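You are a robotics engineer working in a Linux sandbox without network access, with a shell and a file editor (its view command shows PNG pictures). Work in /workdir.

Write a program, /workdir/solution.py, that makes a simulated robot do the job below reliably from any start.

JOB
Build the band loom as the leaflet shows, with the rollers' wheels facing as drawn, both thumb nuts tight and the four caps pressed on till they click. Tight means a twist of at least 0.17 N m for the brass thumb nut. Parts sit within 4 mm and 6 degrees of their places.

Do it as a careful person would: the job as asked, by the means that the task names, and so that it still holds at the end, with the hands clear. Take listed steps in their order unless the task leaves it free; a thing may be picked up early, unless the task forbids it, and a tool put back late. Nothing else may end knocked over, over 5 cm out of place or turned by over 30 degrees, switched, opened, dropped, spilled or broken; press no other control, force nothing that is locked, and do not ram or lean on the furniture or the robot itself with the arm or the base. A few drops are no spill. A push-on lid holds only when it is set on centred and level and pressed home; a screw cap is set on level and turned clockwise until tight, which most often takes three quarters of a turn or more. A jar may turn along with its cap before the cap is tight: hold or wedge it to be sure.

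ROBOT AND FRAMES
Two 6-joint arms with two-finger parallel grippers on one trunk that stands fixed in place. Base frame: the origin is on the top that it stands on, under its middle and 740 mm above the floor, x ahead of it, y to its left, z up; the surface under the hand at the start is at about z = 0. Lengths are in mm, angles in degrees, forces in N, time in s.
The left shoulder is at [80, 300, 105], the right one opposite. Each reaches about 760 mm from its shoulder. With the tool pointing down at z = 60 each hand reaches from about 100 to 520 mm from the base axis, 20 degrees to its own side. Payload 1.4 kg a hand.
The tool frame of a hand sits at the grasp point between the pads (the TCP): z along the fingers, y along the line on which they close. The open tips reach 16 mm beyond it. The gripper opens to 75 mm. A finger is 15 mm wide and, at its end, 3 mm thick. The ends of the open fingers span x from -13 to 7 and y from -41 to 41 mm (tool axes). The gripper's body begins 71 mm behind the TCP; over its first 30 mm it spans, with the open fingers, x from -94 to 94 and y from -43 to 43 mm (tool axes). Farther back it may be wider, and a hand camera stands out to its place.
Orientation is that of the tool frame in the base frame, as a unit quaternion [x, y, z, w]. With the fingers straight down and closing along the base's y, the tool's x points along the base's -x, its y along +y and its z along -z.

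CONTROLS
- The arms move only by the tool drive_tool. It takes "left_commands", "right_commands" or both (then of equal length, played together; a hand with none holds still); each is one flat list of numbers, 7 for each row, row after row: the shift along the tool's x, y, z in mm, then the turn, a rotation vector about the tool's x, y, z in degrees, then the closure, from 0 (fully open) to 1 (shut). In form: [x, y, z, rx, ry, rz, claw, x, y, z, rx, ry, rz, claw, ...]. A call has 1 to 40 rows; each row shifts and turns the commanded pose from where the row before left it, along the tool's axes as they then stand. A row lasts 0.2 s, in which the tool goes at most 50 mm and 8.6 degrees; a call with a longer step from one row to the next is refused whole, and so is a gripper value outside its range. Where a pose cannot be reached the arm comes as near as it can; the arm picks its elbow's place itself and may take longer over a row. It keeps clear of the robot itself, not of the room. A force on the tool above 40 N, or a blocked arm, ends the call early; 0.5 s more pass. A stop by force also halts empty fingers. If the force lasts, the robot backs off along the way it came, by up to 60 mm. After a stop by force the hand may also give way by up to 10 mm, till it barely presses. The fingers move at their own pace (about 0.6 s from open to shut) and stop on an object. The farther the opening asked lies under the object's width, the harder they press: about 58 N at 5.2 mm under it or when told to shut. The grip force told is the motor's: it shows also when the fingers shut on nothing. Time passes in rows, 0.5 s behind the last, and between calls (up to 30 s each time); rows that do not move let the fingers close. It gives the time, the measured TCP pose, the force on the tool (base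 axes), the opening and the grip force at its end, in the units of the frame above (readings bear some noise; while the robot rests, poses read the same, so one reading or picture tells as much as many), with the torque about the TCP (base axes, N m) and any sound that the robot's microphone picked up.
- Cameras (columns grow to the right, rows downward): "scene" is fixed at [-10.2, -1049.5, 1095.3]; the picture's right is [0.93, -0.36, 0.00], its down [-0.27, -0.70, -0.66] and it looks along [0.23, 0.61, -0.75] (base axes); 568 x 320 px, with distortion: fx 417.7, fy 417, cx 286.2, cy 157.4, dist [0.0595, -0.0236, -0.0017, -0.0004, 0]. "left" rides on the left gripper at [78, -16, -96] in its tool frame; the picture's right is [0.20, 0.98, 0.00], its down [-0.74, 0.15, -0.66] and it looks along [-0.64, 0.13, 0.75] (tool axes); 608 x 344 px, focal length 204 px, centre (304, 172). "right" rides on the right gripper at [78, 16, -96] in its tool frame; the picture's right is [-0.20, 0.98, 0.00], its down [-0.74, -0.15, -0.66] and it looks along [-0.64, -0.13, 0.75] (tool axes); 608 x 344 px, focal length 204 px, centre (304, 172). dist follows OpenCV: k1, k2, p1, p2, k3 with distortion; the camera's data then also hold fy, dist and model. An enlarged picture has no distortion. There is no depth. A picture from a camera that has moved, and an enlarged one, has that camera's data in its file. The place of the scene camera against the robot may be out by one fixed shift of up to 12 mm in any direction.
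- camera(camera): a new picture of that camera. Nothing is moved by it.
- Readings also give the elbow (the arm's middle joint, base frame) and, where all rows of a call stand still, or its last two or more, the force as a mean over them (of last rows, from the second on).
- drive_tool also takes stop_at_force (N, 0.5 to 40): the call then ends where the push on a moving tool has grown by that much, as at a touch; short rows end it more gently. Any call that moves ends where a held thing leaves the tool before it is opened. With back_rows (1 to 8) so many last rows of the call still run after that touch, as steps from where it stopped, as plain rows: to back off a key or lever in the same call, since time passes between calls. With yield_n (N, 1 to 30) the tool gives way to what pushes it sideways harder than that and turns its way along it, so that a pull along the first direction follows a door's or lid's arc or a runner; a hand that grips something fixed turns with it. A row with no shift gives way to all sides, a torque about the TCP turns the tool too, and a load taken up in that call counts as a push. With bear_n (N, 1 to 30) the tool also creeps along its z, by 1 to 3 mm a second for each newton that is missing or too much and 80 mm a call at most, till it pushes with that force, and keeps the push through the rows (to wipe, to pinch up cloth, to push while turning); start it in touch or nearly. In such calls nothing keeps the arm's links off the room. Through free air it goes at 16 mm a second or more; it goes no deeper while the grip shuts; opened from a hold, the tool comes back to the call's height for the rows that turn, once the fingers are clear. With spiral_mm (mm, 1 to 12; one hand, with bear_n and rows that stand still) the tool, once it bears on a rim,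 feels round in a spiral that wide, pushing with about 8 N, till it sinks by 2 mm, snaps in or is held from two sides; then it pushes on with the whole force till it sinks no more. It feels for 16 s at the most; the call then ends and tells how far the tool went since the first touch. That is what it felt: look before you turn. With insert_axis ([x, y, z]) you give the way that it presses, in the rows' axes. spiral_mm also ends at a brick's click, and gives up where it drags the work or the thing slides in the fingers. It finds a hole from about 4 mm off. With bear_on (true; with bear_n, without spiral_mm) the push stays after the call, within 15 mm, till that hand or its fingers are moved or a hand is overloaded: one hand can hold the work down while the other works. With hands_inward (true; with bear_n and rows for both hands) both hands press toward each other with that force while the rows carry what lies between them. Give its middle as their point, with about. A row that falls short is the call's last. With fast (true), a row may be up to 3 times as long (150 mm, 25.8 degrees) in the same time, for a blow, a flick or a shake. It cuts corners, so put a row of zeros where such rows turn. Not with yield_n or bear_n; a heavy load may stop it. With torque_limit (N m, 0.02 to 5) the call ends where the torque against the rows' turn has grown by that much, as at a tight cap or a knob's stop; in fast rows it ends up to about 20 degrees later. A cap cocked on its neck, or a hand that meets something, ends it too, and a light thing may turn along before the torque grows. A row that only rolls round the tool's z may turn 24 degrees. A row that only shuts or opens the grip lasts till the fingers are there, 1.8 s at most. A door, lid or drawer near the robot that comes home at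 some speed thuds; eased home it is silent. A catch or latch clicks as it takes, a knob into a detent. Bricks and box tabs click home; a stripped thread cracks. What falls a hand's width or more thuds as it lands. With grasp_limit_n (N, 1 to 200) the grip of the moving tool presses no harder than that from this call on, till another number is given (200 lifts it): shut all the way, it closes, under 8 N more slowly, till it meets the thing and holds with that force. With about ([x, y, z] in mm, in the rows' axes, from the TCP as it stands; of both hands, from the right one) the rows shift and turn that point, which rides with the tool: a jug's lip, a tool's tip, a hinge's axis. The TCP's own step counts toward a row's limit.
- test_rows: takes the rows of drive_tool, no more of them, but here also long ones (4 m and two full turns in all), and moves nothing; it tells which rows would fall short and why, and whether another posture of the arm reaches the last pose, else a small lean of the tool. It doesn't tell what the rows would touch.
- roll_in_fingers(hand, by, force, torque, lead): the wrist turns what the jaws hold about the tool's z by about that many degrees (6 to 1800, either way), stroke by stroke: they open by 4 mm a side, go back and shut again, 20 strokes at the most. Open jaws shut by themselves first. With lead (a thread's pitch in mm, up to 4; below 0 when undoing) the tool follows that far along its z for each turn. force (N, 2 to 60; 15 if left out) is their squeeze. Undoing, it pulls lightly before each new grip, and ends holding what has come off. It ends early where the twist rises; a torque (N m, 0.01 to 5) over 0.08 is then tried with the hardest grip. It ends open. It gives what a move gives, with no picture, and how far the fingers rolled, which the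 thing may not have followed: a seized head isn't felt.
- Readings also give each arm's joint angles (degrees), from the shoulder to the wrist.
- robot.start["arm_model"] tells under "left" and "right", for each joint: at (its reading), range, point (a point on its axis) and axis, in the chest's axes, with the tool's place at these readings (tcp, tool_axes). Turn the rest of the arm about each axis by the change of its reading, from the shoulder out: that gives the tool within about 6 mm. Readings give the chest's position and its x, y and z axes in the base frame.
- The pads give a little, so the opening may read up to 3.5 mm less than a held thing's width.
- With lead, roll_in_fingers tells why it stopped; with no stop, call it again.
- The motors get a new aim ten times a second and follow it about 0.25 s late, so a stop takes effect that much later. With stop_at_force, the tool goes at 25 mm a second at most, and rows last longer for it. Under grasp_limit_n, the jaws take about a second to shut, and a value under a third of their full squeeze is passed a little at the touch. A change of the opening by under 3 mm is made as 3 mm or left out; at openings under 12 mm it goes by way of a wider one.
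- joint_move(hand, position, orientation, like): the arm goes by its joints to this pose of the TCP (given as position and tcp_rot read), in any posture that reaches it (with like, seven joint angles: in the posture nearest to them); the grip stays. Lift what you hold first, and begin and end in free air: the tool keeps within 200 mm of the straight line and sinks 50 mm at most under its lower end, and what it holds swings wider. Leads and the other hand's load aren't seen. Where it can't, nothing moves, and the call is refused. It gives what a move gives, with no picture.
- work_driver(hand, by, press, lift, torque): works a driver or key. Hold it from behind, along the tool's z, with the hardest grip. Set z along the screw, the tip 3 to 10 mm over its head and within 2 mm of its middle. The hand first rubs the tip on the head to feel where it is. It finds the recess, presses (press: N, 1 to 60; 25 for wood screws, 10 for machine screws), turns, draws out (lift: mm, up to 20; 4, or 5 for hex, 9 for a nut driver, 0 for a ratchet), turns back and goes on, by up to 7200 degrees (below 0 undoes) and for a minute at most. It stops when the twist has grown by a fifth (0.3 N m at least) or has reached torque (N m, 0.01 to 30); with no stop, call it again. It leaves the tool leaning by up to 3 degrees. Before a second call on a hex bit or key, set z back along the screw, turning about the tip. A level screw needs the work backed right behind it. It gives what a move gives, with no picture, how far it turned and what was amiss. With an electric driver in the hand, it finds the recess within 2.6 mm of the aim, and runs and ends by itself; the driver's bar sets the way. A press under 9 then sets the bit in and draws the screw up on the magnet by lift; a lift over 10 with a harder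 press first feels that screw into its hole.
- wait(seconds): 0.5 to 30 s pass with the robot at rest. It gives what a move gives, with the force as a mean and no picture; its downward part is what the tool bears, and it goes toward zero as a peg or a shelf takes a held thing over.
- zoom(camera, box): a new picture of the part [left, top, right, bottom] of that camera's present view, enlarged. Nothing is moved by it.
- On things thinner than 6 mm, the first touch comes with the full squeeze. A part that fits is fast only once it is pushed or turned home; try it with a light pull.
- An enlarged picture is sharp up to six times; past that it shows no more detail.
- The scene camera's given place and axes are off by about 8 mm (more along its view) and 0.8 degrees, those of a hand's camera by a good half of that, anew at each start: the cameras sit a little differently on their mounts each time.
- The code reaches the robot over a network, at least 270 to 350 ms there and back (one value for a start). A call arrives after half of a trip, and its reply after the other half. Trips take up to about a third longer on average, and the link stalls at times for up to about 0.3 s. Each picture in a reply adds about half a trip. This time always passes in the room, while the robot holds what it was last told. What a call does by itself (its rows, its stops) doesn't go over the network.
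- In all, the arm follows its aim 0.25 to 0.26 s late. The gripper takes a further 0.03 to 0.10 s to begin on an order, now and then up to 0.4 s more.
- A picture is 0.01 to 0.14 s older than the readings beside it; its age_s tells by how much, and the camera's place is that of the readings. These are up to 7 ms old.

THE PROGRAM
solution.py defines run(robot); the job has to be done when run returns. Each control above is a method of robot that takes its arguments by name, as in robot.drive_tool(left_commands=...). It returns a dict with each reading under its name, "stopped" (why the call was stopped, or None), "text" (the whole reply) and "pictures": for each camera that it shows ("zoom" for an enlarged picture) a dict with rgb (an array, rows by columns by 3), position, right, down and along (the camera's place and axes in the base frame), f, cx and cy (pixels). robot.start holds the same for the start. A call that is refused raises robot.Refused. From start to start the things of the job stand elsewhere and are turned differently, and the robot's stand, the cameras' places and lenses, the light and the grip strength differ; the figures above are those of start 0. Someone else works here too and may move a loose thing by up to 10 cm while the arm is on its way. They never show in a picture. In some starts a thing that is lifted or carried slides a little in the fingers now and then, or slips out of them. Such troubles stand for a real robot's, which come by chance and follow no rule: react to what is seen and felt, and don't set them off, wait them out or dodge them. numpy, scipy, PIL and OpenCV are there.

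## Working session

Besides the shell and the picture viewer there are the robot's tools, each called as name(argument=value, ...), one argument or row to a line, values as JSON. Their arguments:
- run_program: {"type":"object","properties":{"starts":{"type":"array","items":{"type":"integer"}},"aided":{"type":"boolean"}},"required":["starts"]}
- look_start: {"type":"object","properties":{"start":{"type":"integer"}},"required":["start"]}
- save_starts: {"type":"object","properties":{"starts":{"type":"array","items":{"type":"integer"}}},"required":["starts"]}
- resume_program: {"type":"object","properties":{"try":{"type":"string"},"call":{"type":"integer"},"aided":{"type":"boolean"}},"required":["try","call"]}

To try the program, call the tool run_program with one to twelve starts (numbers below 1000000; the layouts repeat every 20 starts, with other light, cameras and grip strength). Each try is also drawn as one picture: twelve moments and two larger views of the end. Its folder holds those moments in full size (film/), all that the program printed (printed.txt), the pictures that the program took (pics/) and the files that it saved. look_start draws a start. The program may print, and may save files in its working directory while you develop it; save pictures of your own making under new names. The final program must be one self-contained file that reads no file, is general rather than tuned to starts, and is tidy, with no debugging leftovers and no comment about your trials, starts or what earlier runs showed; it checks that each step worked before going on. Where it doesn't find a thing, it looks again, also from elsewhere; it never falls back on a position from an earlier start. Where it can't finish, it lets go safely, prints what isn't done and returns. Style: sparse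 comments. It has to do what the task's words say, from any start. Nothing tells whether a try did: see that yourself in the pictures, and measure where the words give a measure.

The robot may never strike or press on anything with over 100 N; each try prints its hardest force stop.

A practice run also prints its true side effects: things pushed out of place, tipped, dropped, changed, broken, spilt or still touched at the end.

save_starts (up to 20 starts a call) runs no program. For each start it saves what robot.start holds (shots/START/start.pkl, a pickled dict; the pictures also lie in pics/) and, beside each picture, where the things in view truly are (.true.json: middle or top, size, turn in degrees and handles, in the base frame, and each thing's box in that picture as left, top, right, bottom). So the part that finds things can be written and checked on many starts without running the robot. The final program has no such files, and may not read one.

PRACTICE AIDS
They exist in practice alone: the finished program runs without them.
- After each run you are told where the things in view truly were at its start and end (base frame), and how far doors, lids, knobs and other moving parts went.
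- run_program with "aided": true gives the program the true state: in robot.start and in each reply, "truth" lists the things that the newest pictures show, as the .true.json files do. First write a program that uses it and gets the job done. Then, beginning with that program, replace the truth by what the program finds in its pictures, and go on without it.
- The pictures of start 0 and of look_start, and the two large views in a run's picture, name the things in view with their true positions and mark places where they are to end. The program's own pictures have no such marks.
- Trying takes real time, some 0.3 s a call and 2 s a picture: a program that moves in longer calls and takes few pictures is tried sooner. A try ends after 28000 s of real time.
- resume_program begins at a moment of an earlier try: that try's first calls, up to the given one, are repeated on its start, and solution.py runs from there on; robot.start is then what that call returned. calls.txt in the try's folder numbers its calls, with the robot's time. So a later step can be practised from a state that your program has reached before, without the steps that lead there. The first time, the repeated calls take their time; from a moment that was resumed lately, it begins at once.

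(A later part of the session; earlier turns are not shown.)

```bash
cd /workdir && cat src/c_parts.py src/d_arm.py src/e_find.py
```

```text
ALONG_X, ALONG_Y = np.array([Y, Z, X]).T, np.array([X, Z, -Y]).T
DECK, BLOCK, STUD_TIP = 24.0, 64.0, 85.5
POST_SLOTS = [(x, y) for x in (-135, 135) for y in (46, -46)]
STUDS = [(-66, 34), (-66, -34)]
CARD_SLOT, COMB_SLOT = (8, 0), (74, 0)
TRAY_FLOOR = 8.0
RACK_POSTS = [(x, y) for y in (-104, -39) for x in (41, -41)]


def block(x, y, z):
    return np.array(list(itertools.product(x, y, z)), float)


def base_shape():
    shape = Shape(4.0, 0.1).box(344.3, 132.2, 0, DECK).box(22, 100, DECK, BLOCK, (-66, 0))
    for at in POST_SLOTS:
        shape.opening(rectangle(50.7, 12.7) + at, DECK)
    for at in STUDS:
        shape.rod(2.9, BLOCK, STUD_TIP, at=at, rims=(False, True), bevel=0.6)
    return shape.opening(rectangle(59, 12.8) + CARD_SLOT, DECK).opening(rectangle(8.6, 90.6) + COMB_SLOT, DECK)


def tray_shape(width):
    x, y = width / 2, 145
    shape = Shape(6.0).prism(rectangle(2 * x, 2 * y), 0, 14, convex=False).opening(rectangle(2 * x - 8, 2 * y - 8), 14)
    shape.solid(block((4 - x, x - 4), (4 - y, y - 4), (0, TRAY_FLOOR)))
    for s in (1, -1):
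        shape.solid(block((s * x - 4 * s, s * x), (-y, y), (0, 14))).solid(block((-x, x), (s * y - 4 * s, s * y), (0, 14)))
    return shape


def rails_shape():
    shape = Shape()
    for x, y, dx, dy in ((0, -104, 71, 12), (0, -39, 71, 12), (-35, 61, 36, 12), (49, 71, 10, 50)):
        shape.solid(block((x - dx, x + dx), (y - dy, y + dy), (0, 20)))
    return shape


def cradles_shape():
    shape = Shape()
    for x, y in itertools.product((-36, 36), (-97, -5)):
        shape.solid(block((x - 12, x + 12), (y - 5, y + 5), (0, 31)))
    return shape


def post_shape():
    half = np.array([(25, -46), (25, 6), (18, 45.5), (7.5, 45.5), (5.5, 43.5), (5.5, 9), (2.9, 6)])
    shape = Shape(2.5, 0.2).prism(np.r_[half, half[::-1] * (-1, 1)], -6, 6, ALONG_Y, convex=False)
    for s in (1, -1):
        shape.solid([(s * x, y, z) for x, z in [*half[:6], (5.5, -46)] for y in (-6, 6)])
    return shape.solid(block((-6.5, 6.5), (-6, 6), (-46, 6)))


def roller_shape(wound):
    """The origin is the middle of the drum; the wheel is on the -y side."""
    shape = Shape(2.5).rod(17.7, 53.5, 67, ALONG_Y, bevel=1.2).rod(13, -39.5, 39.5, ALONG_Y, bevel=1.0)
    shape.rod(5, 39.5, 53.5, ALONG_Y, rims=(False, False)).rod(5, -57, -39.5, ALONG_Y, rims=(True, False), bevel=0.4)
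    return shape.rod(15.9, -31.7, 31.7, ALONG_Y) if wound else shape


def cap_shape():
    outline = [(11, -10), (11, 10), (-11, 10), (-11, -10), (-6.3, -10), (-6.3, -1), (6.3, -1), (6.3, -10)]
    shape = Shape(1.5, 0.3).prism(np.array(outline), -16, 16, ALONG_X, convex=False)
    for y, z in (((6.3, 11), (-10, 10)), ((-11, -6.3), (-10, 10)), ((-11, 11), (-1, 10))):
        shape.solid(block((-16, 16), y, z))
    return shape


def nut_shape():
    shape = Shape(2.0).rod(12.4, -1.3, 6.5, bevel=0.4).rod(6.5, -6.5, -1.3, rims=(True, False))
    return shape.opening(circle(3.4, 12), 6.5)


def bar_shape():
    shape = Shape(2.5, 0.2).box(22, 100, -6, 6)
    for y, frame in itertools.product((-34, 34), (np.eye(3), DOWN)):
        shape.opening(circle(3.75, 12) + (0, y), 6, frame)
    return shape


def comb_shape():
    return Shape(2.5, 0.1).box(8, 90, -39, 39)


def pack_shape():
    corner = np.array([(29, 24.5), (27.7, 27.7), (24.5, 29)])
    return Shape(2.5, 0.1).prism(np.concatenate([corner @ rot(Z, -90 * k)[:2, :2] for k in range(4)]), -6, 6, ALONG_Y)


def finger_edges(opening):
    shape = Shape(2.0)
    outer = np.array([(5.3, 3.35, 12), (5.7, 7.4, -12), (5.7, 23.3, -50.2)]) + Y * opening / 2
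    inner = np.array([(-6.8, -0.4, 13.4), (-56.5, 2.6, -41.4)]) + Y * opening / 2
    for side in (1, -1):
        for line, out in ((outer[:2], side), (outer[1:], side), (inner, -side)):
            shape.line(*line * (1, side, 1), (0.6, 0, -0.8), (0.6, 0, -0.8), out * Y)
    return shape


# Sections through a finger: z, the least x and the thickness.
FINGER = np.array([(15, -6, 3), (-12, -30, 7.5), (-52, -66, 25), (-71, -84, 25)])


@functools.lru_cache(200)
def gripper_shape(opening):
    shape = Shape().solid(block((-94, 8), (-43, 43), (-101, -68)))
    for s, k in itertools.product((1, -1), range(3)):
        shape.solid([(x, s * (opening / 2 + y), z) for z, back, thick in FINGER[k:k + 2] for x in (back, 6.5)
                     for y in (0, thick)])
    return shape


@functools.lru_cache(200)
def gripper_points(opening):
    points = [block(np.linspace(-94, 94, 9), np.linspace(-43, 43, 5), (-71,)),
              block((-94, 94), (-43, 0, 43), (-101, -130)), block((-94, -44, 6), (-45, 45), (-150, -190))]
    for z in (15, 8, 0, -10, -20, -31, -42, -54):
        back, thick = (np.interp(-z, -FINGER[:, 0], FINGER[:, k]) for k in (1, 2))
        ys = np.outer((1, -1), (opening / 2, opening / 2 + thick)).ravel()
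        points.append(block(np.linspace(back, 7, 2 + int(-back / 9)), ys, (z,)))
    return np.concatenate(points)
class Trouble(Exception):
    """A step did not work; the job looks again and tries anew."""


class Stopped(Trouble):
    """The robot ended a move early."""


class BaseMoved(Trouble):
    """The loom's base is not where it was last seen."""


class View:
    """Pictures from one place of a hand's camera, the most enlarged first."""

    def __init__(self, hand, pictures):
        self.hand, self.pictures, self.q, self.way = hand, pictures, hand.q, hand.way
        self.gripper = gripper_shape(round(hand.opening))

    @property
    def camera(self):
        return self.hand.arm.tool(self.q, self.way) @ self.hand.mount

    def outline(self, picture, solids, T):
        """The pixels that these solids cover, at the pose T in the camera's frame."""
        mask = np.zeros(picture.size[::-1], np.uint8)
        for _, corners in solids:
            P = apply(T, corners)
            if (P[:, 2] > 5).sum() > 2:
                pixels = np.clip(picture.project(P[P[:, 2] > 5]), -1e4, 1e4)
                cv2.fillConvexPoly(mask, cv2.convexHull(np.rint(pixels * 8).astype(np.int32)), 1, shift=3)
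        return mask

    def blind(self, picture):
        """The pixels that the gripper covers, and the picture's rim."""
        mask = self.outline(picture, self.gripper.solids, inv(self.hand.mount))
        mask[:2] = mask[-2:] = mask[:, :2] = mask[:, -2:] = 1
        return cv2.dilate(mask, np.ones((1 + 2 * int(picture.f / 90),) * 2)) > 0

    def toned(self, picture, tone):
        """The pixels whose redness, blueness and brightness lie within these bounds."""
        rgb = cv2.GaussianBlur(picture.rgb, (0, 0), 0.7) / self.hand.white + 0.02
        values = np.log(np.dstack([rgb[..., ::2] / rgb[..., 1:2], rgb.max(2)]))
        return cv2.inRange(values, *np.transpose(tone).astype(float)) > 0

    def hidden(self, things=()):
        """A test for points in the camera's frame that the fingers or these things cover."""
        mount, camera = self.hand.mount, self.camera
        covers = [(self.gripper, mount, 1.5)] + [(shape, inv(T) @ camera, 1.5) for shape, T in things]
        return lambda P: np.any([shape.hides(T[:3, 3], apply(T, P), grow) for shape, T, grow in covers], axis=0)


class Hand:
    """One arm. It keeps track of the commanded joint angles and leads them by the joints' friction."""
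    FRICTION = np.array([0.22, 0.55, 0.55, 0.28, 0.44, 0.37])
    STIFFNESS = np.array([1400, 1400, 1400, 220, 250, 200])  # N mm for a degree

    def __init__(self, robot, name):
        start = robot.start
        self.robot, self.name, self.side = robot, name, 1 if name == "left" else -1
        self.chain = Chain(start["arm_model"][name], np.array(start["chest position"]))
        self.arm = Kinematics(self.chain)
        self.q, self.way, self.friction = np.delete(start[name + "_joint angles"], 2), np.zeros(6), self.FRICTION
        self.read(start)
        self.cmd, self.synced, self.claw = self.q, False, 0.0
        self.load = self.hold = self.in_tool = None
        self.mount = self.told_mount = inv(self.chain.fk(self.q)) @ camera_pose(start["pictures"][name])
        self.white = np.ones(3)

    @property
    def tool(self):
        return self.arm.tool(self.q, self.way)

    def pass_through(self, q):
        self.way, self.q = np.clip(self.way + (q - self.q) / 0.15, -1, 1), q

    def read(self, reply):
        told = np.delete(reply[self.name + "_joint angles"], 2)
        q = self.chain.ik(pose(reply[self.name + "_position"], self.chain.fk(told)[:3, :3]))
        self.pass_through(told if q is None or abs(q - told).max() > 1 else q)
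        self.opening = reply[self.name + "_opening"]
        self.force, self.torque = (np.array(reply[self.name + k]) for k in ("_wrist_force", "_ft_torque"))
        self.text = reply.get("text", "")

    def sync(self):
        """Sets the robot's command, which creeps away over many rows, to the one kept here."""
        T = self.chain.fk(self.cmd)
        try:
            self.read(self.robot.joint_move(hand=self.name, position=T[:3, 3].tolist(),
                                            orientation=Rotation.from_matrix(T[:3, :3]).as_quat().tolist(),
                                            like=np.insert(self.cmd, 2, 0).tolist()))
            self.synced = True
        except self.robot.Refused as refusal:
            log("refused", refusal)

    def send(self, commands, claws=None, **options):
        """Plays commanded joint angles, one set a row."""
        claws = [self.claw] * len(commands) if claws is None else claws
        for first in range(0, len(commands), 40):
            rows, T, batch = [], self.chain.fk(self.cmd), commands[first:first + 40]
            for q, claw in zip(batch, claws[first:]):
                step, T = inv(T) @ self.chain.fk(q), self.chain.fk(q)
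                rows += [*untwist(step).round(4).tolist(), float(claw)]
            reply = self.robot.drive_tool(**{self.name + "_commands": rows}, **options)
            self.claw, lag = rows[-1], self.q
            for q in batch[:-1] if not reply["stopped"] else ():
                lag = np.clip(lag, q - self.friction, q + self.friction)
                self.pass_through(lag)
            self.read(reply)
            self.cmd = batch[-1]
            if reply["stopped"] or "out of reach" in self.text:
                self.cmd, self.synced = self.q, "now the measured one" in self.text
                raise Stopped(reply["stopped"] or "out of reach")

    def rows(self, path, step, turn=7.0):
        """Joint angles along a path, no more than step mm and turn degrees apart."""
        rows = []
        for a, b in zip(path, path[1:]):
            poses = [self.chain.fk(a + (b - a) * t) for t in np.linspace(0, 1, 5)]
            far, angle = 4 * np.max([gap(A, B) for A, B in zip(poses, poses[1:])], axis=0)
            count = int(np.ceil(max(far / step, angle / turn, abs(b - a).max() / (1.3 * turn), 0.01)))
            rows += [a + (b - a) * (k + 1) / count for k in range(count)]
        return rows

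    def led(self, rows):
        """The commands that make the joints follow these rows in spite of their friction."""
        commands, last, lead = [], self.q, np.clip(self.cmd - self.q, -self.friction, self.friction)
        for q in rows:
            moving = abs(q - last) > 0.04
            lead, last = np.where(moving, np.sign(q - last) * self.friction, lead), np.where(moving, q, last)
            commands.append(last + lead)
        return commands

    def bearing(self, q):
        """How far the command must lie beyond each joint for a push of one newton straight down."""
        return -np.degrees(self.chain.fk(q)[2, :3] @ self.chain.jacobian(q)[:3]) / self.STIFFNESS

    def follow(self, path, step=36.0, opening=None, turn=6.0, push=0, **options):
        if not self.synced:
            self.sync()
        commands = [q + push * self.bearing(q) if push else q for q in self.led(self.rows([self.q, *path], step, turn))]
        if opening is not None:
            self.claw = 1 - opening / 75
        self.send(self.rows([self.cmd, commands[0]], 46, 8.3) + commands[1:], **options)

    def angles(self, T):
        q = self.arm.angles(T, self.way)
        if self.chain.margin(q) < -3:
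            raise Trouble("out of reach")
        return self.arm.angles(T, np.clip(self.way + (q - self.q) / 0.15, -1, 1))

    def line(self, T, step=12.0, **options):
        """Moves the true tool straight to T."""
        start = self.tool
        count = int(np.ceil(max(gap(start, T)[0] / min(step, 20), gap(start, T)[1] / 5, 0.01)))
        self.follow([self.angles(blend(start, T, (k + 1) / count)) for k in range(count)], step * 1.3, **options)

    def settle(self, T, mm=0.6, degrees=0.4, tries=4):
        """Corrects the free tool till it rests at T."""
        for _ in range(tries):
            far, angle = gap(self.tool, T)
            if far < mm and angle < degrees:
                return True
            goal = self.angles(T)
            wrist = np.r_[0, 0, 0, (abs(goal - self.q) < degrees / 3)[3:]].astype(bool)
            goal = np.where(wrist, self.q, goal)
            J = self.chain.jacobian(goal)[:3, :3]
            goal[:3] += np.linalg.solve(J, (inv(self.arm.tool(goal, self.way)) @ T)[:3, 3] * wrist.any())
            error, lag = goal - self.q, self.cmd - self.q
            seen = np.clip(abs(lag), 0.6 * self.FRICTION, 2.2 * self.FRICTION)
            lead = np.sign(error) * np.where(lag * error > 0, seen, np.minimum(seen, self.FRICTION))
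            q = np.where(abs(error) > 0.025, goal + lead, self.q + 0.8 * lag)
            self.send(self.rows([self.cmd, q], 12) + [q])
        return gap(self.tool, T)[0] < mm

    def relax(self):
        """Takes the push off whatever the tool bears on."""
        if self.synced:
            self.send(self.rows([self.cmd, self.q], 6) + [self.q])
        else:
            self.sync()

    def set_opening(self, opening):
        self.claw = 1 - opening / 75
        self.send([self.cmd])

    def holds(self, width):
        return -4 < self.opening - width < 2.5

    def look(self, points=None, wide=True):
        """Takes the whole picture, an enlarged one round these points, or both."""
        data = []
        if points is not None:
            P = apply(inv(self.tool @ self.mount), points)
            pixels = P[:, :2] / np.maximum(P[:, 2:], 10) * FOCAL + PICTURE / 2
            low, high = np.clip(pixels.min(0), 0, PICTURE), np.clip(pixels.max(0), 0, PICTURE)
            size = PICTURE * np.clip(((high - low + 16) / PICTURE).max(), 0.2, 1)
            corner = np.clip((low + high - size) / 2, 0, PICTURE - size)
            if size[0] < 0.8 * PICTURE[0]:
                box = [int(v) for v in (*corner, *(corner + size))]
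                data.append(self.robot.zoom(camera=self.name, box=box)["pictures"]["zoom"])
        if wide or not data:
            data.append(self.robot.camera(camera=self.name)["pictures"][self.name])
        q = self.chain.ik(camera_pose(data[-1]) @ inv(self.told_mount))
        if q is not None and abs(q - self.q).max() < 1:
            self.pass_through(q)
        return View(self, [Picture(d) for d in data])

    def fit_mount(self):
        """Finds how the camera truly sits, from the outline of the open fingers."""
        view = self.look(apply(self.tool, block((6,), (-55, 55), (15, -40))))
        spread = adjoint(self.told_mount) @ np.diag([2.5, 2.7, 5, 0.3, 0.3, 0.3])
        fit = Fit(view.pictures, finger_edges(self.opening), inv(self.told_mount), spread)
        if fit.score > 0.6:
            self.mount = inv(fit.pose)
        return fit.score > 0.6


class Obstacles:
    """Convex solids in the world, and the clearance that an arm has from them."""

    def __init__(self, things):
        planes, boxes = [], []
        for shape, T in things:
            for faces, corners in shape.solids:
                normal, corners = faces[:, :3] @ T[:3, :3].T, apply(T, corners)
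                planes.append(np.c_[normal, faces[:, 3] - normal @ T[:3, 3]])
                boxes.append((corners.min(0), corners.max(0)))
        self.planes, self.boxes = planes, np.array(boxes)

    def distance(self, points, limit=25.0, table=True):
        least = min(limit, points[:, 2].min()) if table else limit
        near = (self.boxes[:, 0] < points.max(0) + limit) & (self.boxes[:, 1] > points.min(0) - limit)
        for k in np.flatnonzero(near.all(1)):
            outside = np.maximum(self.boxes[k, 0] - points, points - self.boxes[k, 1]).max(1)
            close = outside < least
            if close.any():
                faces = (points[close] @ self.planes[k][:, :3].T + self.planes[k][:, 3]).max(1)
                least = min(least, np.maximum(faces, outside[close]).min())
        return least

    def clearance(self, hand, q, points):
        """points ride with the tool; the forearm and wrist are added as a row of balls."""
        joints, T = hand.chain.frames(q + hand.arm.zero)
        joints = apply(hand.arm.foot, joints)
        balls = np.r_[np.linspace(joints[2], joints[3], 5), joints[4:5]]
        return min(self.distance(apply(hand.arm.foot @ T @ hand.arm.seat, points)), self.distance(balls, 70) - 45)

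    def along(self, hand, path, points, wanted):
        """By how much a path falls short of the wanted clearance, which narrows toward tight ends."""
        rows = [path[0]] + hand.rows(path, 14, 4)
        ends = [self.clearance(hand, q, points) - 1.5 for q in (path[0], path[-1])]
        worst = 0.0
        for k in sorted(range(len(rows)), key=lambda k: k % 4):
            need = min(wanted, ends[0] + 2 * k, ends[1] + 2 * (len(rows) - 1 - k))
            worst = max(worst, need - self.clearance(hand, rows[k], points))
            if worst > wanted:
                break
        return worst

    def route(self, hand, start, goal, points, wanted=16.0):
        """A joint path that leans the arm back, and so lifts the hand, as far as needed."""
        back, best = np.eye(6)[1], (np.inf, None)
        for a, b in sorted(itertools.product((0, 6, 13, 22, 34), repeat=2), key=lambda ab: sum(ab) + 0.1 * max(ab)):
            path = [start] + [start - a * back] * (a > 0) + [goal - b * back] * (b > 0) + [goal]
            short = self.along(hand, path, points, wanted)
            if short <= 0:
                return path
            best = min(best, (short, path), key=lambda v: v[0])
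        if best[0] > wanted - 6:
            raise Trouble("no free way")
        return best[1]
class Kind:
    """A sort of thing: its shape, its colour, which of its solids bear that, and how it may rest."""

    def __init__(self, name, shape, tone, rests=(), painted=slice(None), twins=(), plain=1.0):
        self.name, self.shape, self.tone, self.plain = name, shape, tone, plain
        self.painted, self.twins = shape.solids[painted], [np.eye(4)] + [pose(R=R) for R in twins]
        self.mark = np.concatenate([corners for _, corners in self.painted]).mean(0)
        self.rests = [pose(-Z * (shape.corners() @ R[2]).min(), R) for R in (np.eye(3), *rests)]


HALF_TURNS = [rot(axis, 180) for axis in (Z, X, Y)]
ROUND = {name: [rot(axis, a) for a in range(15, 360, 15)] for name, axis in (("y", Y), ("z", Z))}
BLUE, WOOD = ((-0.55, -0.08), (0.03, 0.5), (-1.6, 0.2)), ((0.09, 0.34), (-0.62, -0.19), (-1.1, 0.6))
BASE = base_shape()
RACK = Kind("rack", tray_shape(170), BLUE, painted=slice(1))
BOARD = Kind("board", tray_shape(160), BLUE, painted=slice(1))
BAR = Kind("bar", bar_shape(), ((0.11, 0.38), (-0.33, 0.0), (-1.5, -0.25)), [rot(Y, 90)], twins=HALF_TURNS)
NUT = Kind("nut", nut_shape(), ((0.06, 0.4), (-2.5, -0.62), (-1.3, 0.7)), [rot(X, 180)], twins=ROUND["z"])
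POST = Kind("post", post_shape(), WOOD, [rot(X, 90)], twins=HALF_TURNS[:1], plain=0.0)
GREEN = Kind("green roller", roller_shape(False), ((-1.5, -0.28), (-1.1, -0.2), (-2, 0.5)), (), slice(1), ROUND["y"])
RED = Kind("red roller", roller_shape(True), ((0.55, 2.5), (-0.45, 0.3), (-1.5, 0.7)), (), slice(1), ROUND["y"], 0.5)
CAP = Kind("cap", cap_shape(), ((-0.2, 0.2), (-0.4, 0.2), (-5, -0.65)),
           [rot(X, 90), rot(X, 180), rot(Y, 90)], twins=HALF_TURNS[:1])
COMB = Kind("comb", comb_shape(), ((-0.1, 0.11), (-0.22, 0.08), (-0.6, 1)), [rot(Y, 90)], twins=HALF_TURNS[:1], plain=0.0)
PACK = Kind("card pack", pack_shape(), ((0.3, 0.8), (-1.4, -0.42), (-1, 0.7)), [rot(X, 90)], twins=HALF_TURNS[:1])


def colour_match(view, kind, T, covers=()):
    """How well the kind's colour fills its outline at T (camera frame) and stops there; and the share in sight."""
    picture = view.pictures[0]
    toned, free = view.toned(picture, kind.tone), ~view.blind(picture)
    for shape, place in covers:
        there = inv(view.camera) @ place
        if norm(there[:3, 3]) < norm(T[:3, 3]):
            free &= view.outline(picture, shape.solids, there) == 0
    inside = view.outline(picture, kind.painted, T)
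    size = int(np.clip(2.0 * picture.f / max(T[2, 3], 50), 1, 8))
    core = cv2.erode(inside, np.ones((size + 1,) * 2)) > 0
    ring = cv2.dilate(inside, np.ones((6 * size + 1,) * 2)) > cv2.dilate(inside, np.ones((2 * size + 1,) * 2))
    if (core & free).sum() < 12 or not (ring & free).any():
        return 0.0, 0.0
    whole = cv2.contourArea(cv2.convexHull(picture.project(apply(T, np.concatenate([c for _, c in kind.painted]))).astype("f")))
    return toned[core & free].mean() - kind.plain * toned[ring & free].mean(), min(1, (free & (inside > 0)).sum() / whole)


def resting_spread(T, shift, turn, lift=2.0, tip=1.0):
    """How far off the pose of a thing that lies on something level may be."""
    return adjoint(pose(R=T[:3, :3].T)) @ np.diag([shift, shift, lift, tip, tip, turn])


def spots(view, kind, height):
    """Places at this height where the picture shows a patch of the kind's colour and about its size."""
    picture, camera = view.pictures[-1], view.camera
    mask = (view.toned(picture, kind.tone) & ~view.blind(picture)).astype(np.uint8)
    mask = cv2.morphologyEx(cv2.morphologyEx(mask, cv2.MORPH_CLOSE, np.ones((3, 3))), cv2.MORPH_OPEN, np.ones((2, 2)))
    _, _, stats, middles = cv2.connectedComponentsWithStats(mask)
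    sizes = np.sort(np.ptp(np.concatenate([corners for _, corners in kind.painted]), axis=0))
    for area, ray in zip(stats[1:, 4], picture.rays(middles[1:]) @ camera[:3, :3].T if len(stats) > 1 else ()):
        if ray[2] < -0.4 * norm(ray):
            depth = (height - camera[2, 3]) / ray[2]
            area *= (depth / picture.f) ** 2 / norm(ray)
            if 0.35 * sizes[0] * sizes[2] < area < 2.6 * sizes[1] * sizes[2] and depth * norm(ray) < 520:
                yield camera[:3, 3] + depth * ray


def match(view, kind, rest, place, reach, covers=(), yaws=np.arange(0, 360, 10)):
    """The best fit of a thing that rests so, with its mark near this place: (score, pose)."""
    picture, camera, best = view.pictures[-1], view.camera, (0.0, None)
    centred = shifted(rest, -apply(rest, kind.mark) * (1, 1, 0))
    slack = 2 if reach < 30 else 3
    step = slack * norm(place - camera[:3, 3]) / picture.f
    places = grid(place[0] + np.array([-reach, reach]), place[1] + np.array([-reach, reach]), step, place[2])
    for _, spot, yaw in peaks(picture.sweep(camera, kind.shape, centred, places, yaws, slack, view.blind(picture)), 2 * step, 2):
        T = flat(*spot, yaw) @ centred
        fit = Fit(view.pictures, kind.shape, inv(camera) @ T, resting_spread(T, step, 0.5 * (yaws[1] - yaws[0])), view.hidden(covers))
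        colour, share = colour_match(view, kind, fit.pose, covers)
        best = max(best, (fit.score * colour * min(1, share / 0.7), camera @ fit.pose), key=lambda v: v[0])
    return best


def colour_votes(views, tone, points):
    """For each point, how many views show it with this colour, and how many show it at all."""
    yes, all_ = np.zeros(len(points)), np.zeros(len(points))
    for view in views:
        picture, P = view.pictures[-1], apply(inv(view.camera), points)
        u, v = np.clip(np.rint(picture.project(P)), 0, picture.size - 1).astype(int).T
        seen = ~view.blind(picture)[v, u] & (P[:, 2] > 30) & (view.camera[2, 3] - points[:, 2] > 0.4 * norm(P))
        yes += seen & view.toned(picture, tone)[v, u]
        all_ += seen
    return yes, all_


def find_trays(views):
    """The poses, up to a half turn, of the two largest blue rectangles of a tray's size."""
    xs, ys = np.arange(0, 750, 4.0), np.arange(-800, 650, 4.0)
    cells = block(xs, ys, (TRAY_FLOOR,))
    yes, all_ = colour_votes(views, BLUE, cells)
    blue = (np.minimum(3 * yes, all_) / (all_ + 0.2) - 0.15 * (all_ > 0)).reshape(len(xs), -1).astype("f")
    patch, found = grid((-180, 180), (-180, 180), 4), []
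    for yaw in range(0, 180, 2):
        edge = (abs(patch @ rot(Z, yaw))[:, :2] - (78.5, 141)).max(1)
        kernel = np.where(edge < 0, 1 + 2 * (edge > -12), -3 * (edge < 16)).reshape(91, 91) / (edge < 0).sum()
        score = cv2.filter2D(blue, -1, kernel, borderType=cv2.BORDER_CONSTANT)
        top = np.flatnonzero((score == cv2.dilate(score, np.ones((31, 31)))) & (score > 0.3))
        found += [(score.flat[k], cells[k] * (1, 1, 0), yaw) for k in top]
    log("trays", [(round(float(s), 2), p[:2], y) for s, p, y in peaks(found, 150, 3)])
    return [flat(*place, yaw) for _, place, yaw in peaks(found, 150, 2)]


def fit_in_views(views, shape, T, shift, turn):
    """Corrects the place of a large thing that stands on the table: (score, pose)."""
    steps, weights = [], []
    for view in views:
        fit = Fit(view.pictures, shape, inv(view.camera) @ T, resting_spread(T, shift, turn, 2, 0.5), view.hidden())
        if fit.count > 80 and norm(fit.pose[:3, 3]) < 450:
            steps.append((*untwist(inv(T) @ view.camera @ fit.pose)[[0, 1, 5]], fit.score))
            weights.append(fit.count * fit.score ** 6)
    if not sum(weights):
        return 0.0, T
    x, y, yaw, score = np.average(steps, 0, weights)
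    return score, T @ flat(x, y, 0, yaw)
```

```bash
cd /workdir && cat src/f_shop.py src/g_plan.py
```

```text
MAST = Shape().solid(block((-40, 60), (-45, 45), (0, 900)))
TABLE = grid((90, 610), (-660, 290), 25, 10)


RAILS, CRADLES = rails_shape(), cradles_shape()
RACK_LAYOUT = [(POST, pose((x, y, 54))) for x, y in RACK_POSTS] + [(PACK, pose((-35, 61, 37))), (COMB, pose((49, 71, 47)))]
STOCK = {BAR: 1, NUT: 2, POST: 4, GREEN: 1, RED: 1, CAP: 4, COMB: 1, PACK: 1}


def wall_shape(x, y, lean):
    """Leaflets that lean back from this line."""
    return Shape().solid([(x + lean * z + back, side, z) for back in (0, 400) for side in y for z in (0, 330)])


class Part:
    """A loose part; goal is its place in the base's frame once it has been built in."""

    def __init__(self, kind, T):
        self.kind, self.pose, self.goal, self.lost = kind, T, None, False


class Workshop:
    """The two arms and what is known of the table."""

    def __init__(self, robot):
        self.hands = self.left, self.right = Hand(robot, "left"), Hand(robot, "right")
        self.random = np.random.default_rng(1)
        self.calibration, self.rack, self.board, self.parts, self.views = None, None, None, [], []
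        self.unknown = [wall_shape(420, (-900, 900), 0.3), Shape().solid(block((100, 700), (-900, 900), (0, 125))),
                        Shape().solid(block((100, 700), (330, 900), (0, 170)))]
        self.outlooks = {hand: self.sample_outlooks(hand) for hand in self.hands}

    @property
    def base(self):
        return self.calibration.base

    def sample_outlooks(self, hand):
        """High places for the hand to look from, with the camera's pose at each."""
        found = []
        for q in self.random.uniform((-65, -25, 40, 25, 45, -105), (70, 50, 140, 85, 135, 105), (16000, 6)):
            T = hand.chain.fk(q)
            if 170 < T[2, 3] < 270 and 130 < T[0, 3] < 450 and T[2, 2] < -0.68 and (T @ hand.mount)[2, 2] < -0.6:
                found.append((q, T))
        return found

    def place_of(self, part):
        return part.pose if part.goal is None else self.base @ part.goal

    def things(self, *but):
        """Shapes and poses of all that is known to lie on the table."""
        things = [(BASE, self.base)] if self.calibration and BASE not in but else []
        for T, shapes in ((self.rack, (RACK.shape, RAILS)), (self.board, (BOARD.shape, CRADLES))):
            things += [(shape, T) for shape in shapes if T is not None]
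        return things + [(p.kind.shape, self.place_of(p)) for p in self.parts if p not in (*but, self.left.load, self.right.load)]

    def fence(self):
        """Leaflets and other kits stand all round the loom's things, so only the room among these counts as free."""
        corners = np.concatenate([apply(T, shape.corners()) for shape, T in self.things()])
        corners = np.r_[corners, corners[:8] + 40 * X]
        right, left = corners[:, 1].min(), corners[:, 1].max()
        self.unknown = [Shape().solid(block((100, 700), (left + near, 1000), (0, high))) for near, high in ((15, 50), (150, 170))]
        self.unknown.append(Shape().solid([(x, right - 45 - 0.6 * z - back, z) for x, back, z in block((400, 800), (0, 400), (0, 330))]))
        for y in np.arange(-900, 900, 100):
            near = abs(corners[:, 1] - np.clip(y + 50, right, left)) < 170
            self.unknown.append(wall_shape(corners[near, 0].max(initial=420) + 8, (y, y + 100), 0.62))

    def obstacles(self, hand, but=None, arms=True):
        other = self.hands[hand is self.left]
        joints = apply(other.arm.foot, other.chain.frames(other.q)[0])
        arm, cube = Shape(), block(*[(-50, 50)] * 3)
        if arms:
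            for a, b in zip(joints[:4], joints[1:5]):
                arm.solid(np.r_[a + cube, b + cube])
            arm.solid(apply(other.tool, gripper_points(75)))
        return Obstacles(self.things(but) + [(shape, np.eye(4)) for shape in (MAST, arm, *self.unknown)])

    def travel(self, hand, q, opening=None):
        points = gripper_points(round(max(hand.opening, opening or 0)))
        if hand.load:
            points = np.r_[points, apply(hand.in_tool, hand.load.kind.shape.corners())]
        hand.sync()
        hand.follow(self.obstacles(hand).route(hand, hand.q, q, points)[1:], opening=opening)

    def park(self, hand):
        q = np.array([-45, -18, 98, 72, 90, 0.0])
        if abs(hand.q - q).max() > 3:
            self.travel(hand, q)

    def seen(self, camera, points, reach):
        """Which points a camera at this pose sees steeply from above, clear of the fingers."""
        P = apply(inv(camera), points)
        u, v = (P[:, :2] / np.maximum(P[:, 2:], 1) * FOCAL).T
        free = (abs(u) < 285) & (abs(v) < 155) & ((v < -45) | (abs(u) > 175 + 0.5 * v))
        return free & (norm(P) < reach) & (camera[2, 3] - points[:, 2] > 0.6 * norm(P))

    def go_look(self, hand, merit, count=1):
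        """Goes to the outlook of the highest merit that can be reached."""
        obstacles, cameras = self.obstacles(hand), [hand.arm.foot @ T @ hand.mount for _, T in self.outlooks[hand]]
        ranks = [merit(q, camera) - 0.0005 * abs(q - hand.q).max() for (q, _), camera in zip(self.outlooks[hand], cameras)]
        for k in np.argsort(ranks)[::-1]:
            q = self.outlooks[hand][k][0]
            if ranks[k] <= 0:
                break
            if obstacles.clearance(hand, q, gripper_points(75)) > 20:
                try:
                    self.travel(hand, q, 75)
                except Trouble:
                    continue
                del self.outlooks[hand][k]
                return True
        return False

    def find_base(self, hand):
        """Looks from one place after another till the base is found."""
        area, places = grid((200, 440), (-330, 120), 30, DECK), grid((170, 490), (-330, 100), 8)
        for _ in range(6):
            self.go_look(hand, lambda q, camera: self.seen(camera, area, 430).mean())
            view = hand.look()
            picture, camera = view.pictures[0], view.camera
            found = picture.sweep(camera, BASE, np.eye(4), places, np.arange(0, 360, 4), 4, view.blind(picture))
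            fits = [Fit(view.pictures, BASE, inv(camera) @ flat(*place, yaw + turn), np.diag([9, 9, 9, 3, 3, 3.0]),
                        view.hidden()) for _, place, yaw in peaks(found, 14, 5) for turn in (0, 180)]
            best = max(fits, key=lambda fit: fit.score * (fit.count > 200))
            best = Fit(view.pictures, BASE, best.pose, np.diag([4, 4, 4, 1, 1, 1.0]), view.hidden())
            log("base", hand.name, round(best.score, 2), best.count, [round(f.score, 2) for f in fits])
            if best.score > 0.75 and best.count > 200:
                T = camera @ best.pose
                self.calibration = Calibration([h.arm for h in self.hands], flat(*T[:2, 3], 0, yaw_of(T)))
                self.calibration.add(hand.arm, view.q, view.way, hand.mount @ best.pose, best.cov)
                return
        raise Trouble("the loom's base was not found")

    def sight_base(self, view):
        """Gives the base's pose as this view shows it, and follows the base, which slides easily."""
        hand, guess, loom = view.hand, inv(view.camera) @ self.base, Shape(rounding=0.2).add(BASE, np.eye(4))
        built = [p for p in self.parts if p.goal is not None and p.kind in (BAR, POST)]
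        for part in built:
            loom.add(part.kind.shape, part.goal)
        covers = self.things(BASE, *built) + ([(hand.load.kind.shape, hand.tool @ hand.in_tool)] if hand.load else [])
        for shift, turn in ((4, 1.2), (14, 5)):
            fit = Fit(view.pictures, loom, guess, np.diag([shift, shift, 3, 0.5, 0.5, turn]), view.hidden(covers))
            log("sight", hand.name, round(fit.score, 2), fit.count, untwist(inv(guess) @ fit.pose), show=(view, fit))
            if fit.score > 0.72 and fit.count > 60:
                seen = view.camera @ fit.pose
                self.calibration.base = flat(*seen[:2, 3], 0, yaw_of(seen))
                return seen
        raise BaseMoved("the base is not where it was")

    def calibrate(self, hand):
        """Looks at the base from where its seen place is least certain, till it is certain."""
        outline = apply(self.base, grid((-170, 170), (-60, 60), 30, DECK))
        views = []

        def merit(q, camera):
            share = self.seen(camera, outline, 380).mean()
            return share and share > 0.5 and share * np.trace(self.calibration.doubt(hand.arm, q, 0)[:3, :3]) ** 0.5

        while len(views) < 12 and sum(v[0] is hand.arm for v in self.calibration.views) < 7:
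            if not self.go_look(hand, merit):
                break
            view = hand.look()
            spread = np.linalg.cholesky(self.calibration.doubt(hand.arm, view.q, view.way) + np.diag([1, 1, 1, .1, .1, .1]))
            fit = Fit(view.pictures, BASE, inv(view.camera) @ self.base, 1.3 * spread, view.hidden())
            log("calib", hand.name, round(fit.score, 2), fit.count, untwist(inv(self.base) @ view.camera @ fit.pose))
            if fit.score > 0.7 and fit.count > 140:
                self.calibration.add(hand.arm, view.q, view.way, hand.mount @ fit.pose, fit.cov)
            views.append(view)
        return views

    def survey(self, hand, cells, limit=6):
        """Looks till these cells of the table have been seen."""
        views = []
        while len(cells) and len(views) < limit:
            if not self.go_look(hand, lambda q, camera: self.seen(camera, cells, 440).sum() / 100):
                break
            views.append(hand.look())
            cells = cells[~self.seen(views[-1].camera, cells, 460)]
        return views, cells

    def balance(self, hand, views):
        """Sets a camera's white from the base's wood and the brightness of its pictures."""
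        wood, colours = apply(self.base, np.r_[grid((-35, 55), (20, 55), 10, DECK), grid((90, 160), (-25, 25), 10, DECK)]), []
        for view in views:
            picture, P = view.pictures[-1], apply(inv(view.camera), wood)
            pixels = picture.project(P)
            colours += list(picture.sample(pixels[None])[0][picture.inside(pixels) & ~view.hidden()(P)])
        level = 0.95 * np.median([np.percentile(view.pictures[-1].rgb[..., 1], 85) for view in views])
        hand.white = (level * np.median([c / max(c[1], 1) for c in colours], axis=0) / (1.15, 1, 0.75)).astype("f")

    def place_trays(self):
        """Tells the rack, with its upright parts, from the rollers' board."""
        trays, loaded = find_trays(self.views), Shape(rounding=0.2).add(RACK.shape, np.eye(4)).add(RAILS, np.eye(4))
        for kind, T in RACK_LAYOUT:
            loaded.add(kind.shape, T)
        loaded.edges = loaded.edges[::2]
        near = [[view for view in self.views if norm((view.camera - T)[:2, 3]) < 420] for T in trays]
        fits = []
        for (k, T), turn in itertools.product(enumerate(trays), (0, 180)):
            score, T = fit_in_views(near[k], loaded, T @ flat(0, 0, 0, turn), 6, 2)
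            yes, all_ = colour_votes(near[k], PACK.tone, apply(T @ dict(RACK_LAYOUT)[PACK], block((-15, 0, 15), (0,), (10, 25))))
            fits.append((score + 0.3 * yes.sum() / (1 + all_.sum()), T, k))
        log("racks", [round(fit[0], 2) for fit in fits])
        score, rack, k = max(fits, key=lambda fit: fit[0], default=(0, None, 0))
        if score < 0.65 or len(trays) < 2:
            return False
        self.rack, self.board = rack, fit_in_views(near[1 - k], BOARD.shape, trays[1 - k], 6, 2)[1]
        self.parts = [Part(kind, rack @ T) for kind, T in RACK_LAYOUT]
        return True

    def floor(self, place):
        """The height of the table, tray or base under a place."""
        for T, size, height in ((self.base, (172, 66), DECK), (self.rack, (85, 145), TRAY_FLOOR), (self.board, (80, 145), TRAY_FLOOR)):
            if (abs(apply(inv(T), place)[:2]) < size).all():
                return height
        return 0.0

    def detect(self, kind, views, rests):
        """Poses at which these views show parts of this kind that are not known yet, the surest first."""
        found, known = [], [self.place_of(p)[:3, 3] for p in self.parts if p.kind is kind]
        limit = apply(self.rack, block((-85, 85), (-145, 145), (0,)))[:, 1].max() + 15
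        yaws = np.arange(0, 360 if kind in (GREEN, RED) else 180, 90 if kind is NUT else 12)
        for view, rest in itertools.product(views, rests):
            height = apply(rest, kind.mark)[2]
            for spot in spots(view, kind, height + 4):
                floor = self.floor(spot) + (4.3 if kind in (GREEN, RED) and self.floor(spot) == TRAY_FLOOR else 0)
                eye = view.camera[:3, 3]
                spot = eye + (spot - eye) * (floor + height - eye[2]) / (spot[2] - eye[2])
                if not (60 < spot[0] < 680 and -720 < spot[1] < limit) or sum(norm(spot - f[2]) < 12 for f in found) > 3:
                    continue
                score, T = match(view, kind, rest, spot * (1, 1, 0) + Z * floor, 7, (), yaws)
                if score > 0.3 and all(norm(T[:3, 3] - other) > 18 for other in known):
                    found.append((score, T[:3, 3], spot, T))
        merged = []
        for _, place, _, T in peaks(found, 20, 12):
            scores = sorted([f[0] for f in found if norm(f[1] - place) < 14] + [0.3, 0.3])[::-1]
            merged.append((0.6 * scores[0] + 0.25 * scores[1] + 0.15 * scores[2], place, T))
        log("detect", kind.name, [(round(float(s), 2), p.round()) for s, p, _ in peaks(merged, 20, 6)])
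        return [T for score, _, T in peaks(merged, 20, 12) if score > 0.45]

    def take_stock(self, views):
        for kind, count in STOCK.items():
            count -= sum(part.kind is kind for part in self.parts)
            if count > 0:
                self.parts += [Part(kind, T) for T in self.detect(kind, views, kind.rests[:1])[:count]]
        return len(self.parts) == sum(STOCK.values())

    def start_up(self):
        for hand in self.hands:
            self.park(hand)
            hand.fit_mount()
        for hand in (self.right, self.left):
            if not self.calibration:
                self.find_base(hand)
            views, cells = self.calibrate(hand), TABLE[(TABLE[:, 1] + 40) * hand.side > -30]
            self.balance(hand, views)
            for view in views:
                cells = cells[~self.seen(view.camera, cells, 440)]
            self.views += views + self.survey(hand, cells)[0]
            self.park(hand)
        self.place_trays()
        self.take_stock(self.views)
        self.face_board()
        self.fence()

    def face_board(self):
        """Turns the board's pose so that its cradles lie at the rollers' end."""
        rollers = [apply(inv(self.board), part.pose[:3, 3])[1] for part in self.parts if part.kind in (GREEN, RED)]
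        self.board = self.board @ flat(0, 0, 0, 180 * (sum(rollers) > 0))
# Where the pads may take each kind of part: their middle, the line they close on, the width there and a cost.
HOLDS = {
    BAR: [((0, y, 1), axis, width, abs(y) / 8) for y in (0, -16, 16, -32, 32) for axis, width in ((X, 22), (Z, 12))],
    NUT: [((0, 0, 2.6), rot(Z, a) @ X, 25, 0) for a in range(0, 180, 15)],
    POST: [((0, 0, 0), Y, 12, 0), ((0, 0, -8), X, 50, 3)],
    CAP: [((0, 0, 4), Y, 22, 0), ((0, 0, 4), X, 32, 1)],
    COMB: [((0, y, z), X, 8, abs(y) / 10 + (z - 5) / 15) for y in (0, -18, 18) for z in (5, 20)],
    PACK: [((0, 0, 8), Y, 12, 0), ((0, 0, 18), Y, 12, 1), ((0, 0, 8), X, 58, 6)],
    **{kind: [((0, y, 0), X, width, abs(y + 6) / 12) for y in (-6, -22, 10, 22)] for kind, width in ((GREEN, 26), (RED, 32))},
}
FINGERTIP = block((-6, 7), (0,), (15.5,))
ON_NUT = pose(14.0 * Z, DOWN)


class Grip:
    """A hand's pose in the frame of the part that it holds."""

    def __init__(self, hand, kind, T, width, merit=0.0):
        self.hand, self.kind, self.pose, self.width, self.merit = hand, kind, T, width, merit
        self.opening = min(75, width + 16)
        self.stand_off = 38 - apply(inv(T), kind.shape.corners())[:, 2].min()


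def tool_poses(kind, T, floor):
    """The ways in which a tool may stand on a part at T with its tips over the floor: (cost, pose, width)."""
    for centre, axis, width, cost in HOLDS[kind]:
        axis = T[:3, :3] @ axis
        if abs(axis[2]) > 0.25:
            continue
        down = axis * axis[2] - Z
        for y, tilt in itertools.product((axis, -axis), range(-56, 57, 8)):
            z = rot(y, tilt) @ down / norm(down)
            tool = pose(apply(T, centre), np.c_[np.cross(y, z), y, z])
            back = max(4, (apply(tool, FINGERTIP)[:, 2].min() - floor - 2) / z[2])
            if back < 12.5:
                yield cost + abs(tilt) / 16 + (tilt / 32) ** 2, inv(T) @ tool @ pose(-back * Z), width


class Planner:
    """Chooses the hand, the grip and, if one grip can't do it, a place to set the part down on the way."""

    def __init__(self, shop, part, goal):
        self.shop, self.part, self.kind, self.goal = shop, part, part.kind, shop.base @ goal
        self.obstacles = shop.obstacles(shop.left, part, arms=False)
        self.sweeps = {hand: self.sweep(hand) for hand in shop.hands} if self.kind is NUT else {}

    def sweep(self, hand):
        """The yaw at which a hand can begin to turn the nut at the goal, and how far clockwise it gets."""
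        grip = Grip(hand, NUT, ON_NUT, 25)
        free = [self.ease(grip, flat(*self.goal[:3, 3], -10 * k)) > -3 for k in range(36)] * 2
        runs = [list(run) for ok, run in itertools.groupby(range(72), free.__getitem__) if ok]
        run = max(runs, key=len, default=[0])
        span = min(200, 10 * (run[-1] - run[0]))
        return span / 2 - 5 * (run[0] + run[-1]), span

    def ease(self, grip, T, least=-np.inf):
        """Zero if the grip has all the room it wants at a part at T; less if it is tight, or -inf."""
        hand, tool = grip.hand, T @ grip.pose
        places, margins = [], []
        for P in (tool, tool @ pose(-grip.stand_off * Z), shifted(tool, 40 * Z)):
            places.append(hand.arm.angles(P))
            margins.append(hand.chain.margin(places[-1]))
            if margins[-1] < 2:
                return -np.inf
        ease = -max(0, 9 - min(margins)) * 0.6
        if ease <= least:
            return -np.inf
        points = gripper_points(round(grip.opening))
        tips = points[:, 2] > 5
        room = self.obstacles.clearance(hand, places[0], points[~tips])
        if room < 2.5 or self.obstacles.clearance(hand, places[0], points[tips]) < 0.5:
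            return -np.inf
        room = min(room, self.obstacles.clearance(hand, places[1], gripper_points(75)))
        return ease - max(0, 8 - room) * 0.8 if room > 2.5 else -np.inf

    def grips(self, T):
        found = []
        for cost, G, width in tool_poses(self.kind, T, apply(T, self.kind.shape.corners())[:, 2].min()):
            for hand in self.shop.hands:
                grip = Grip(hand, self.kind, G, width)
                grip.merit = self.ease(grip, T) - cost
                found += [grip] * bool(grip.merit > -np.inf)
        return sorted(found, key=lambda grip: -grip.merit)

    def placing(self, grip, T, final, least=-np.inf):
        """The easiest way to set a gripped part at T or a pose that looks the same: (ease, pose)."""
        best, slope = (least, None), 180 - tilt_of(grip.pose)
        if final and self.kind is NUT:
            yaw, span = self.sweeps[grip.hand]
            return (span / 30 - 7, flat(*T[:3, 3], yaw - yaw_of(grip.pose @ ON_NUT))) if slope < 5 and span > 70 else best
        for twin in self.kind.twins:
            tool = T @ twin @ grip.pose
            if tool[2, 2] < -0.5 and abs(tool[2, 1]) < (0.15 if self.kind in (GREEN, RED) else 0.4):
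                swing = gap(tool, self.part.pose @ grip.pose)[1] / 120 + (1 + tool[2, 2]) * 2
                ease = self.ease(grip, T @ twin, best[0] + swing) - swing
                best = max(best, (ease, T @ twin), key=lambda v: v[0])
        return best

    def direct(self, grips, T, final):
        """The best of these grips for carrying the part to T: (merit, grip, pose)."""
        best = (-np.inf, None, None)
        for grip in grips:
            if grip.merit > best[0]:
                ease, place = self.placing(grip, T, final, best[0] - grip.merit)
                if place is not None and grip.merit + ease > best[0]:
                    best = (grip.merit + ease, grip, place)
        return best

    def free_spots(self):
        """Clear places on the table, first those that both hands reach best."""
        spots = grid((130, 330), (-260, 200), 20)
        ring = np.c_[circle(1, 16), np.zeros(16)] * np.ptp(self.kind.shape.corners(), axis=0).max() / 2
        rated = []
        for spot in spots:
            room = self.obstacles.distance(spot + np.r_[ring, ring / 2] + 8 * Z, 45, False)
            far = max(norm(spot - hand.arm.foot[:3, 3] - hand.chain.foot) for hand in self.shop.hands)
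            rated += [(2 * room - far, spot)] * bool(room > 15)
        return [spot for _, spot in peaks(rated, 60, 3)]

    def stations(self):
        """For each free spot, the poses in which the part may be set down there."""
        rests = self.kind.rests[:1] if tilt_of(self.part.pose) < 120 or self.kind is not CAP else self.kind.rests[1::2]
        for spot in self.free_spots():
            yield [flat(*spot, yaw) @ rest for rest in rests for yaw in range(0, 360, 30)
                   if yaw == 0 or self.kind is not NUT and (yaw < 180 or self.kind in (GREEN, RED) or rest[2, 2] < 0.5)]

    def choose(self, grips):
        """The first move toward the goal with one of these grips: (grip, where the part goes, whether that is the goal)."""
        merit, grip, place = self.direct(grips, self.goal, True)
        best = (merit + (12 if self.kind is COMB else 5), grip, place, True)
        for poses in self.stations() if best[0] < 0 else ():
            for T in poses:
                merit, grip, place = self.direct(grips, T, False)
                if merit > best[0]:
                    onward = self.grips(T)
                    merit += self.direct(onward, self.goal, True)[0] if T[2, 2] > 0.5 else max([g.merit for g in onward], default=-np.inf)
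                    best = max(best, (merit, grip, place, False), key=lambda v: v[0])
            if best[0] > -6:
                break
        log("plan", self.kind.name, self.part.pose[:3, 3].round(), best[1] and (best[1].hand.name, "final" if best[3] else best[2][:2, 3].round(), round(float(best[0]), 1), round(180 - tilt_of(best[1].pose)), best[1].width))
        return best[1:]
```

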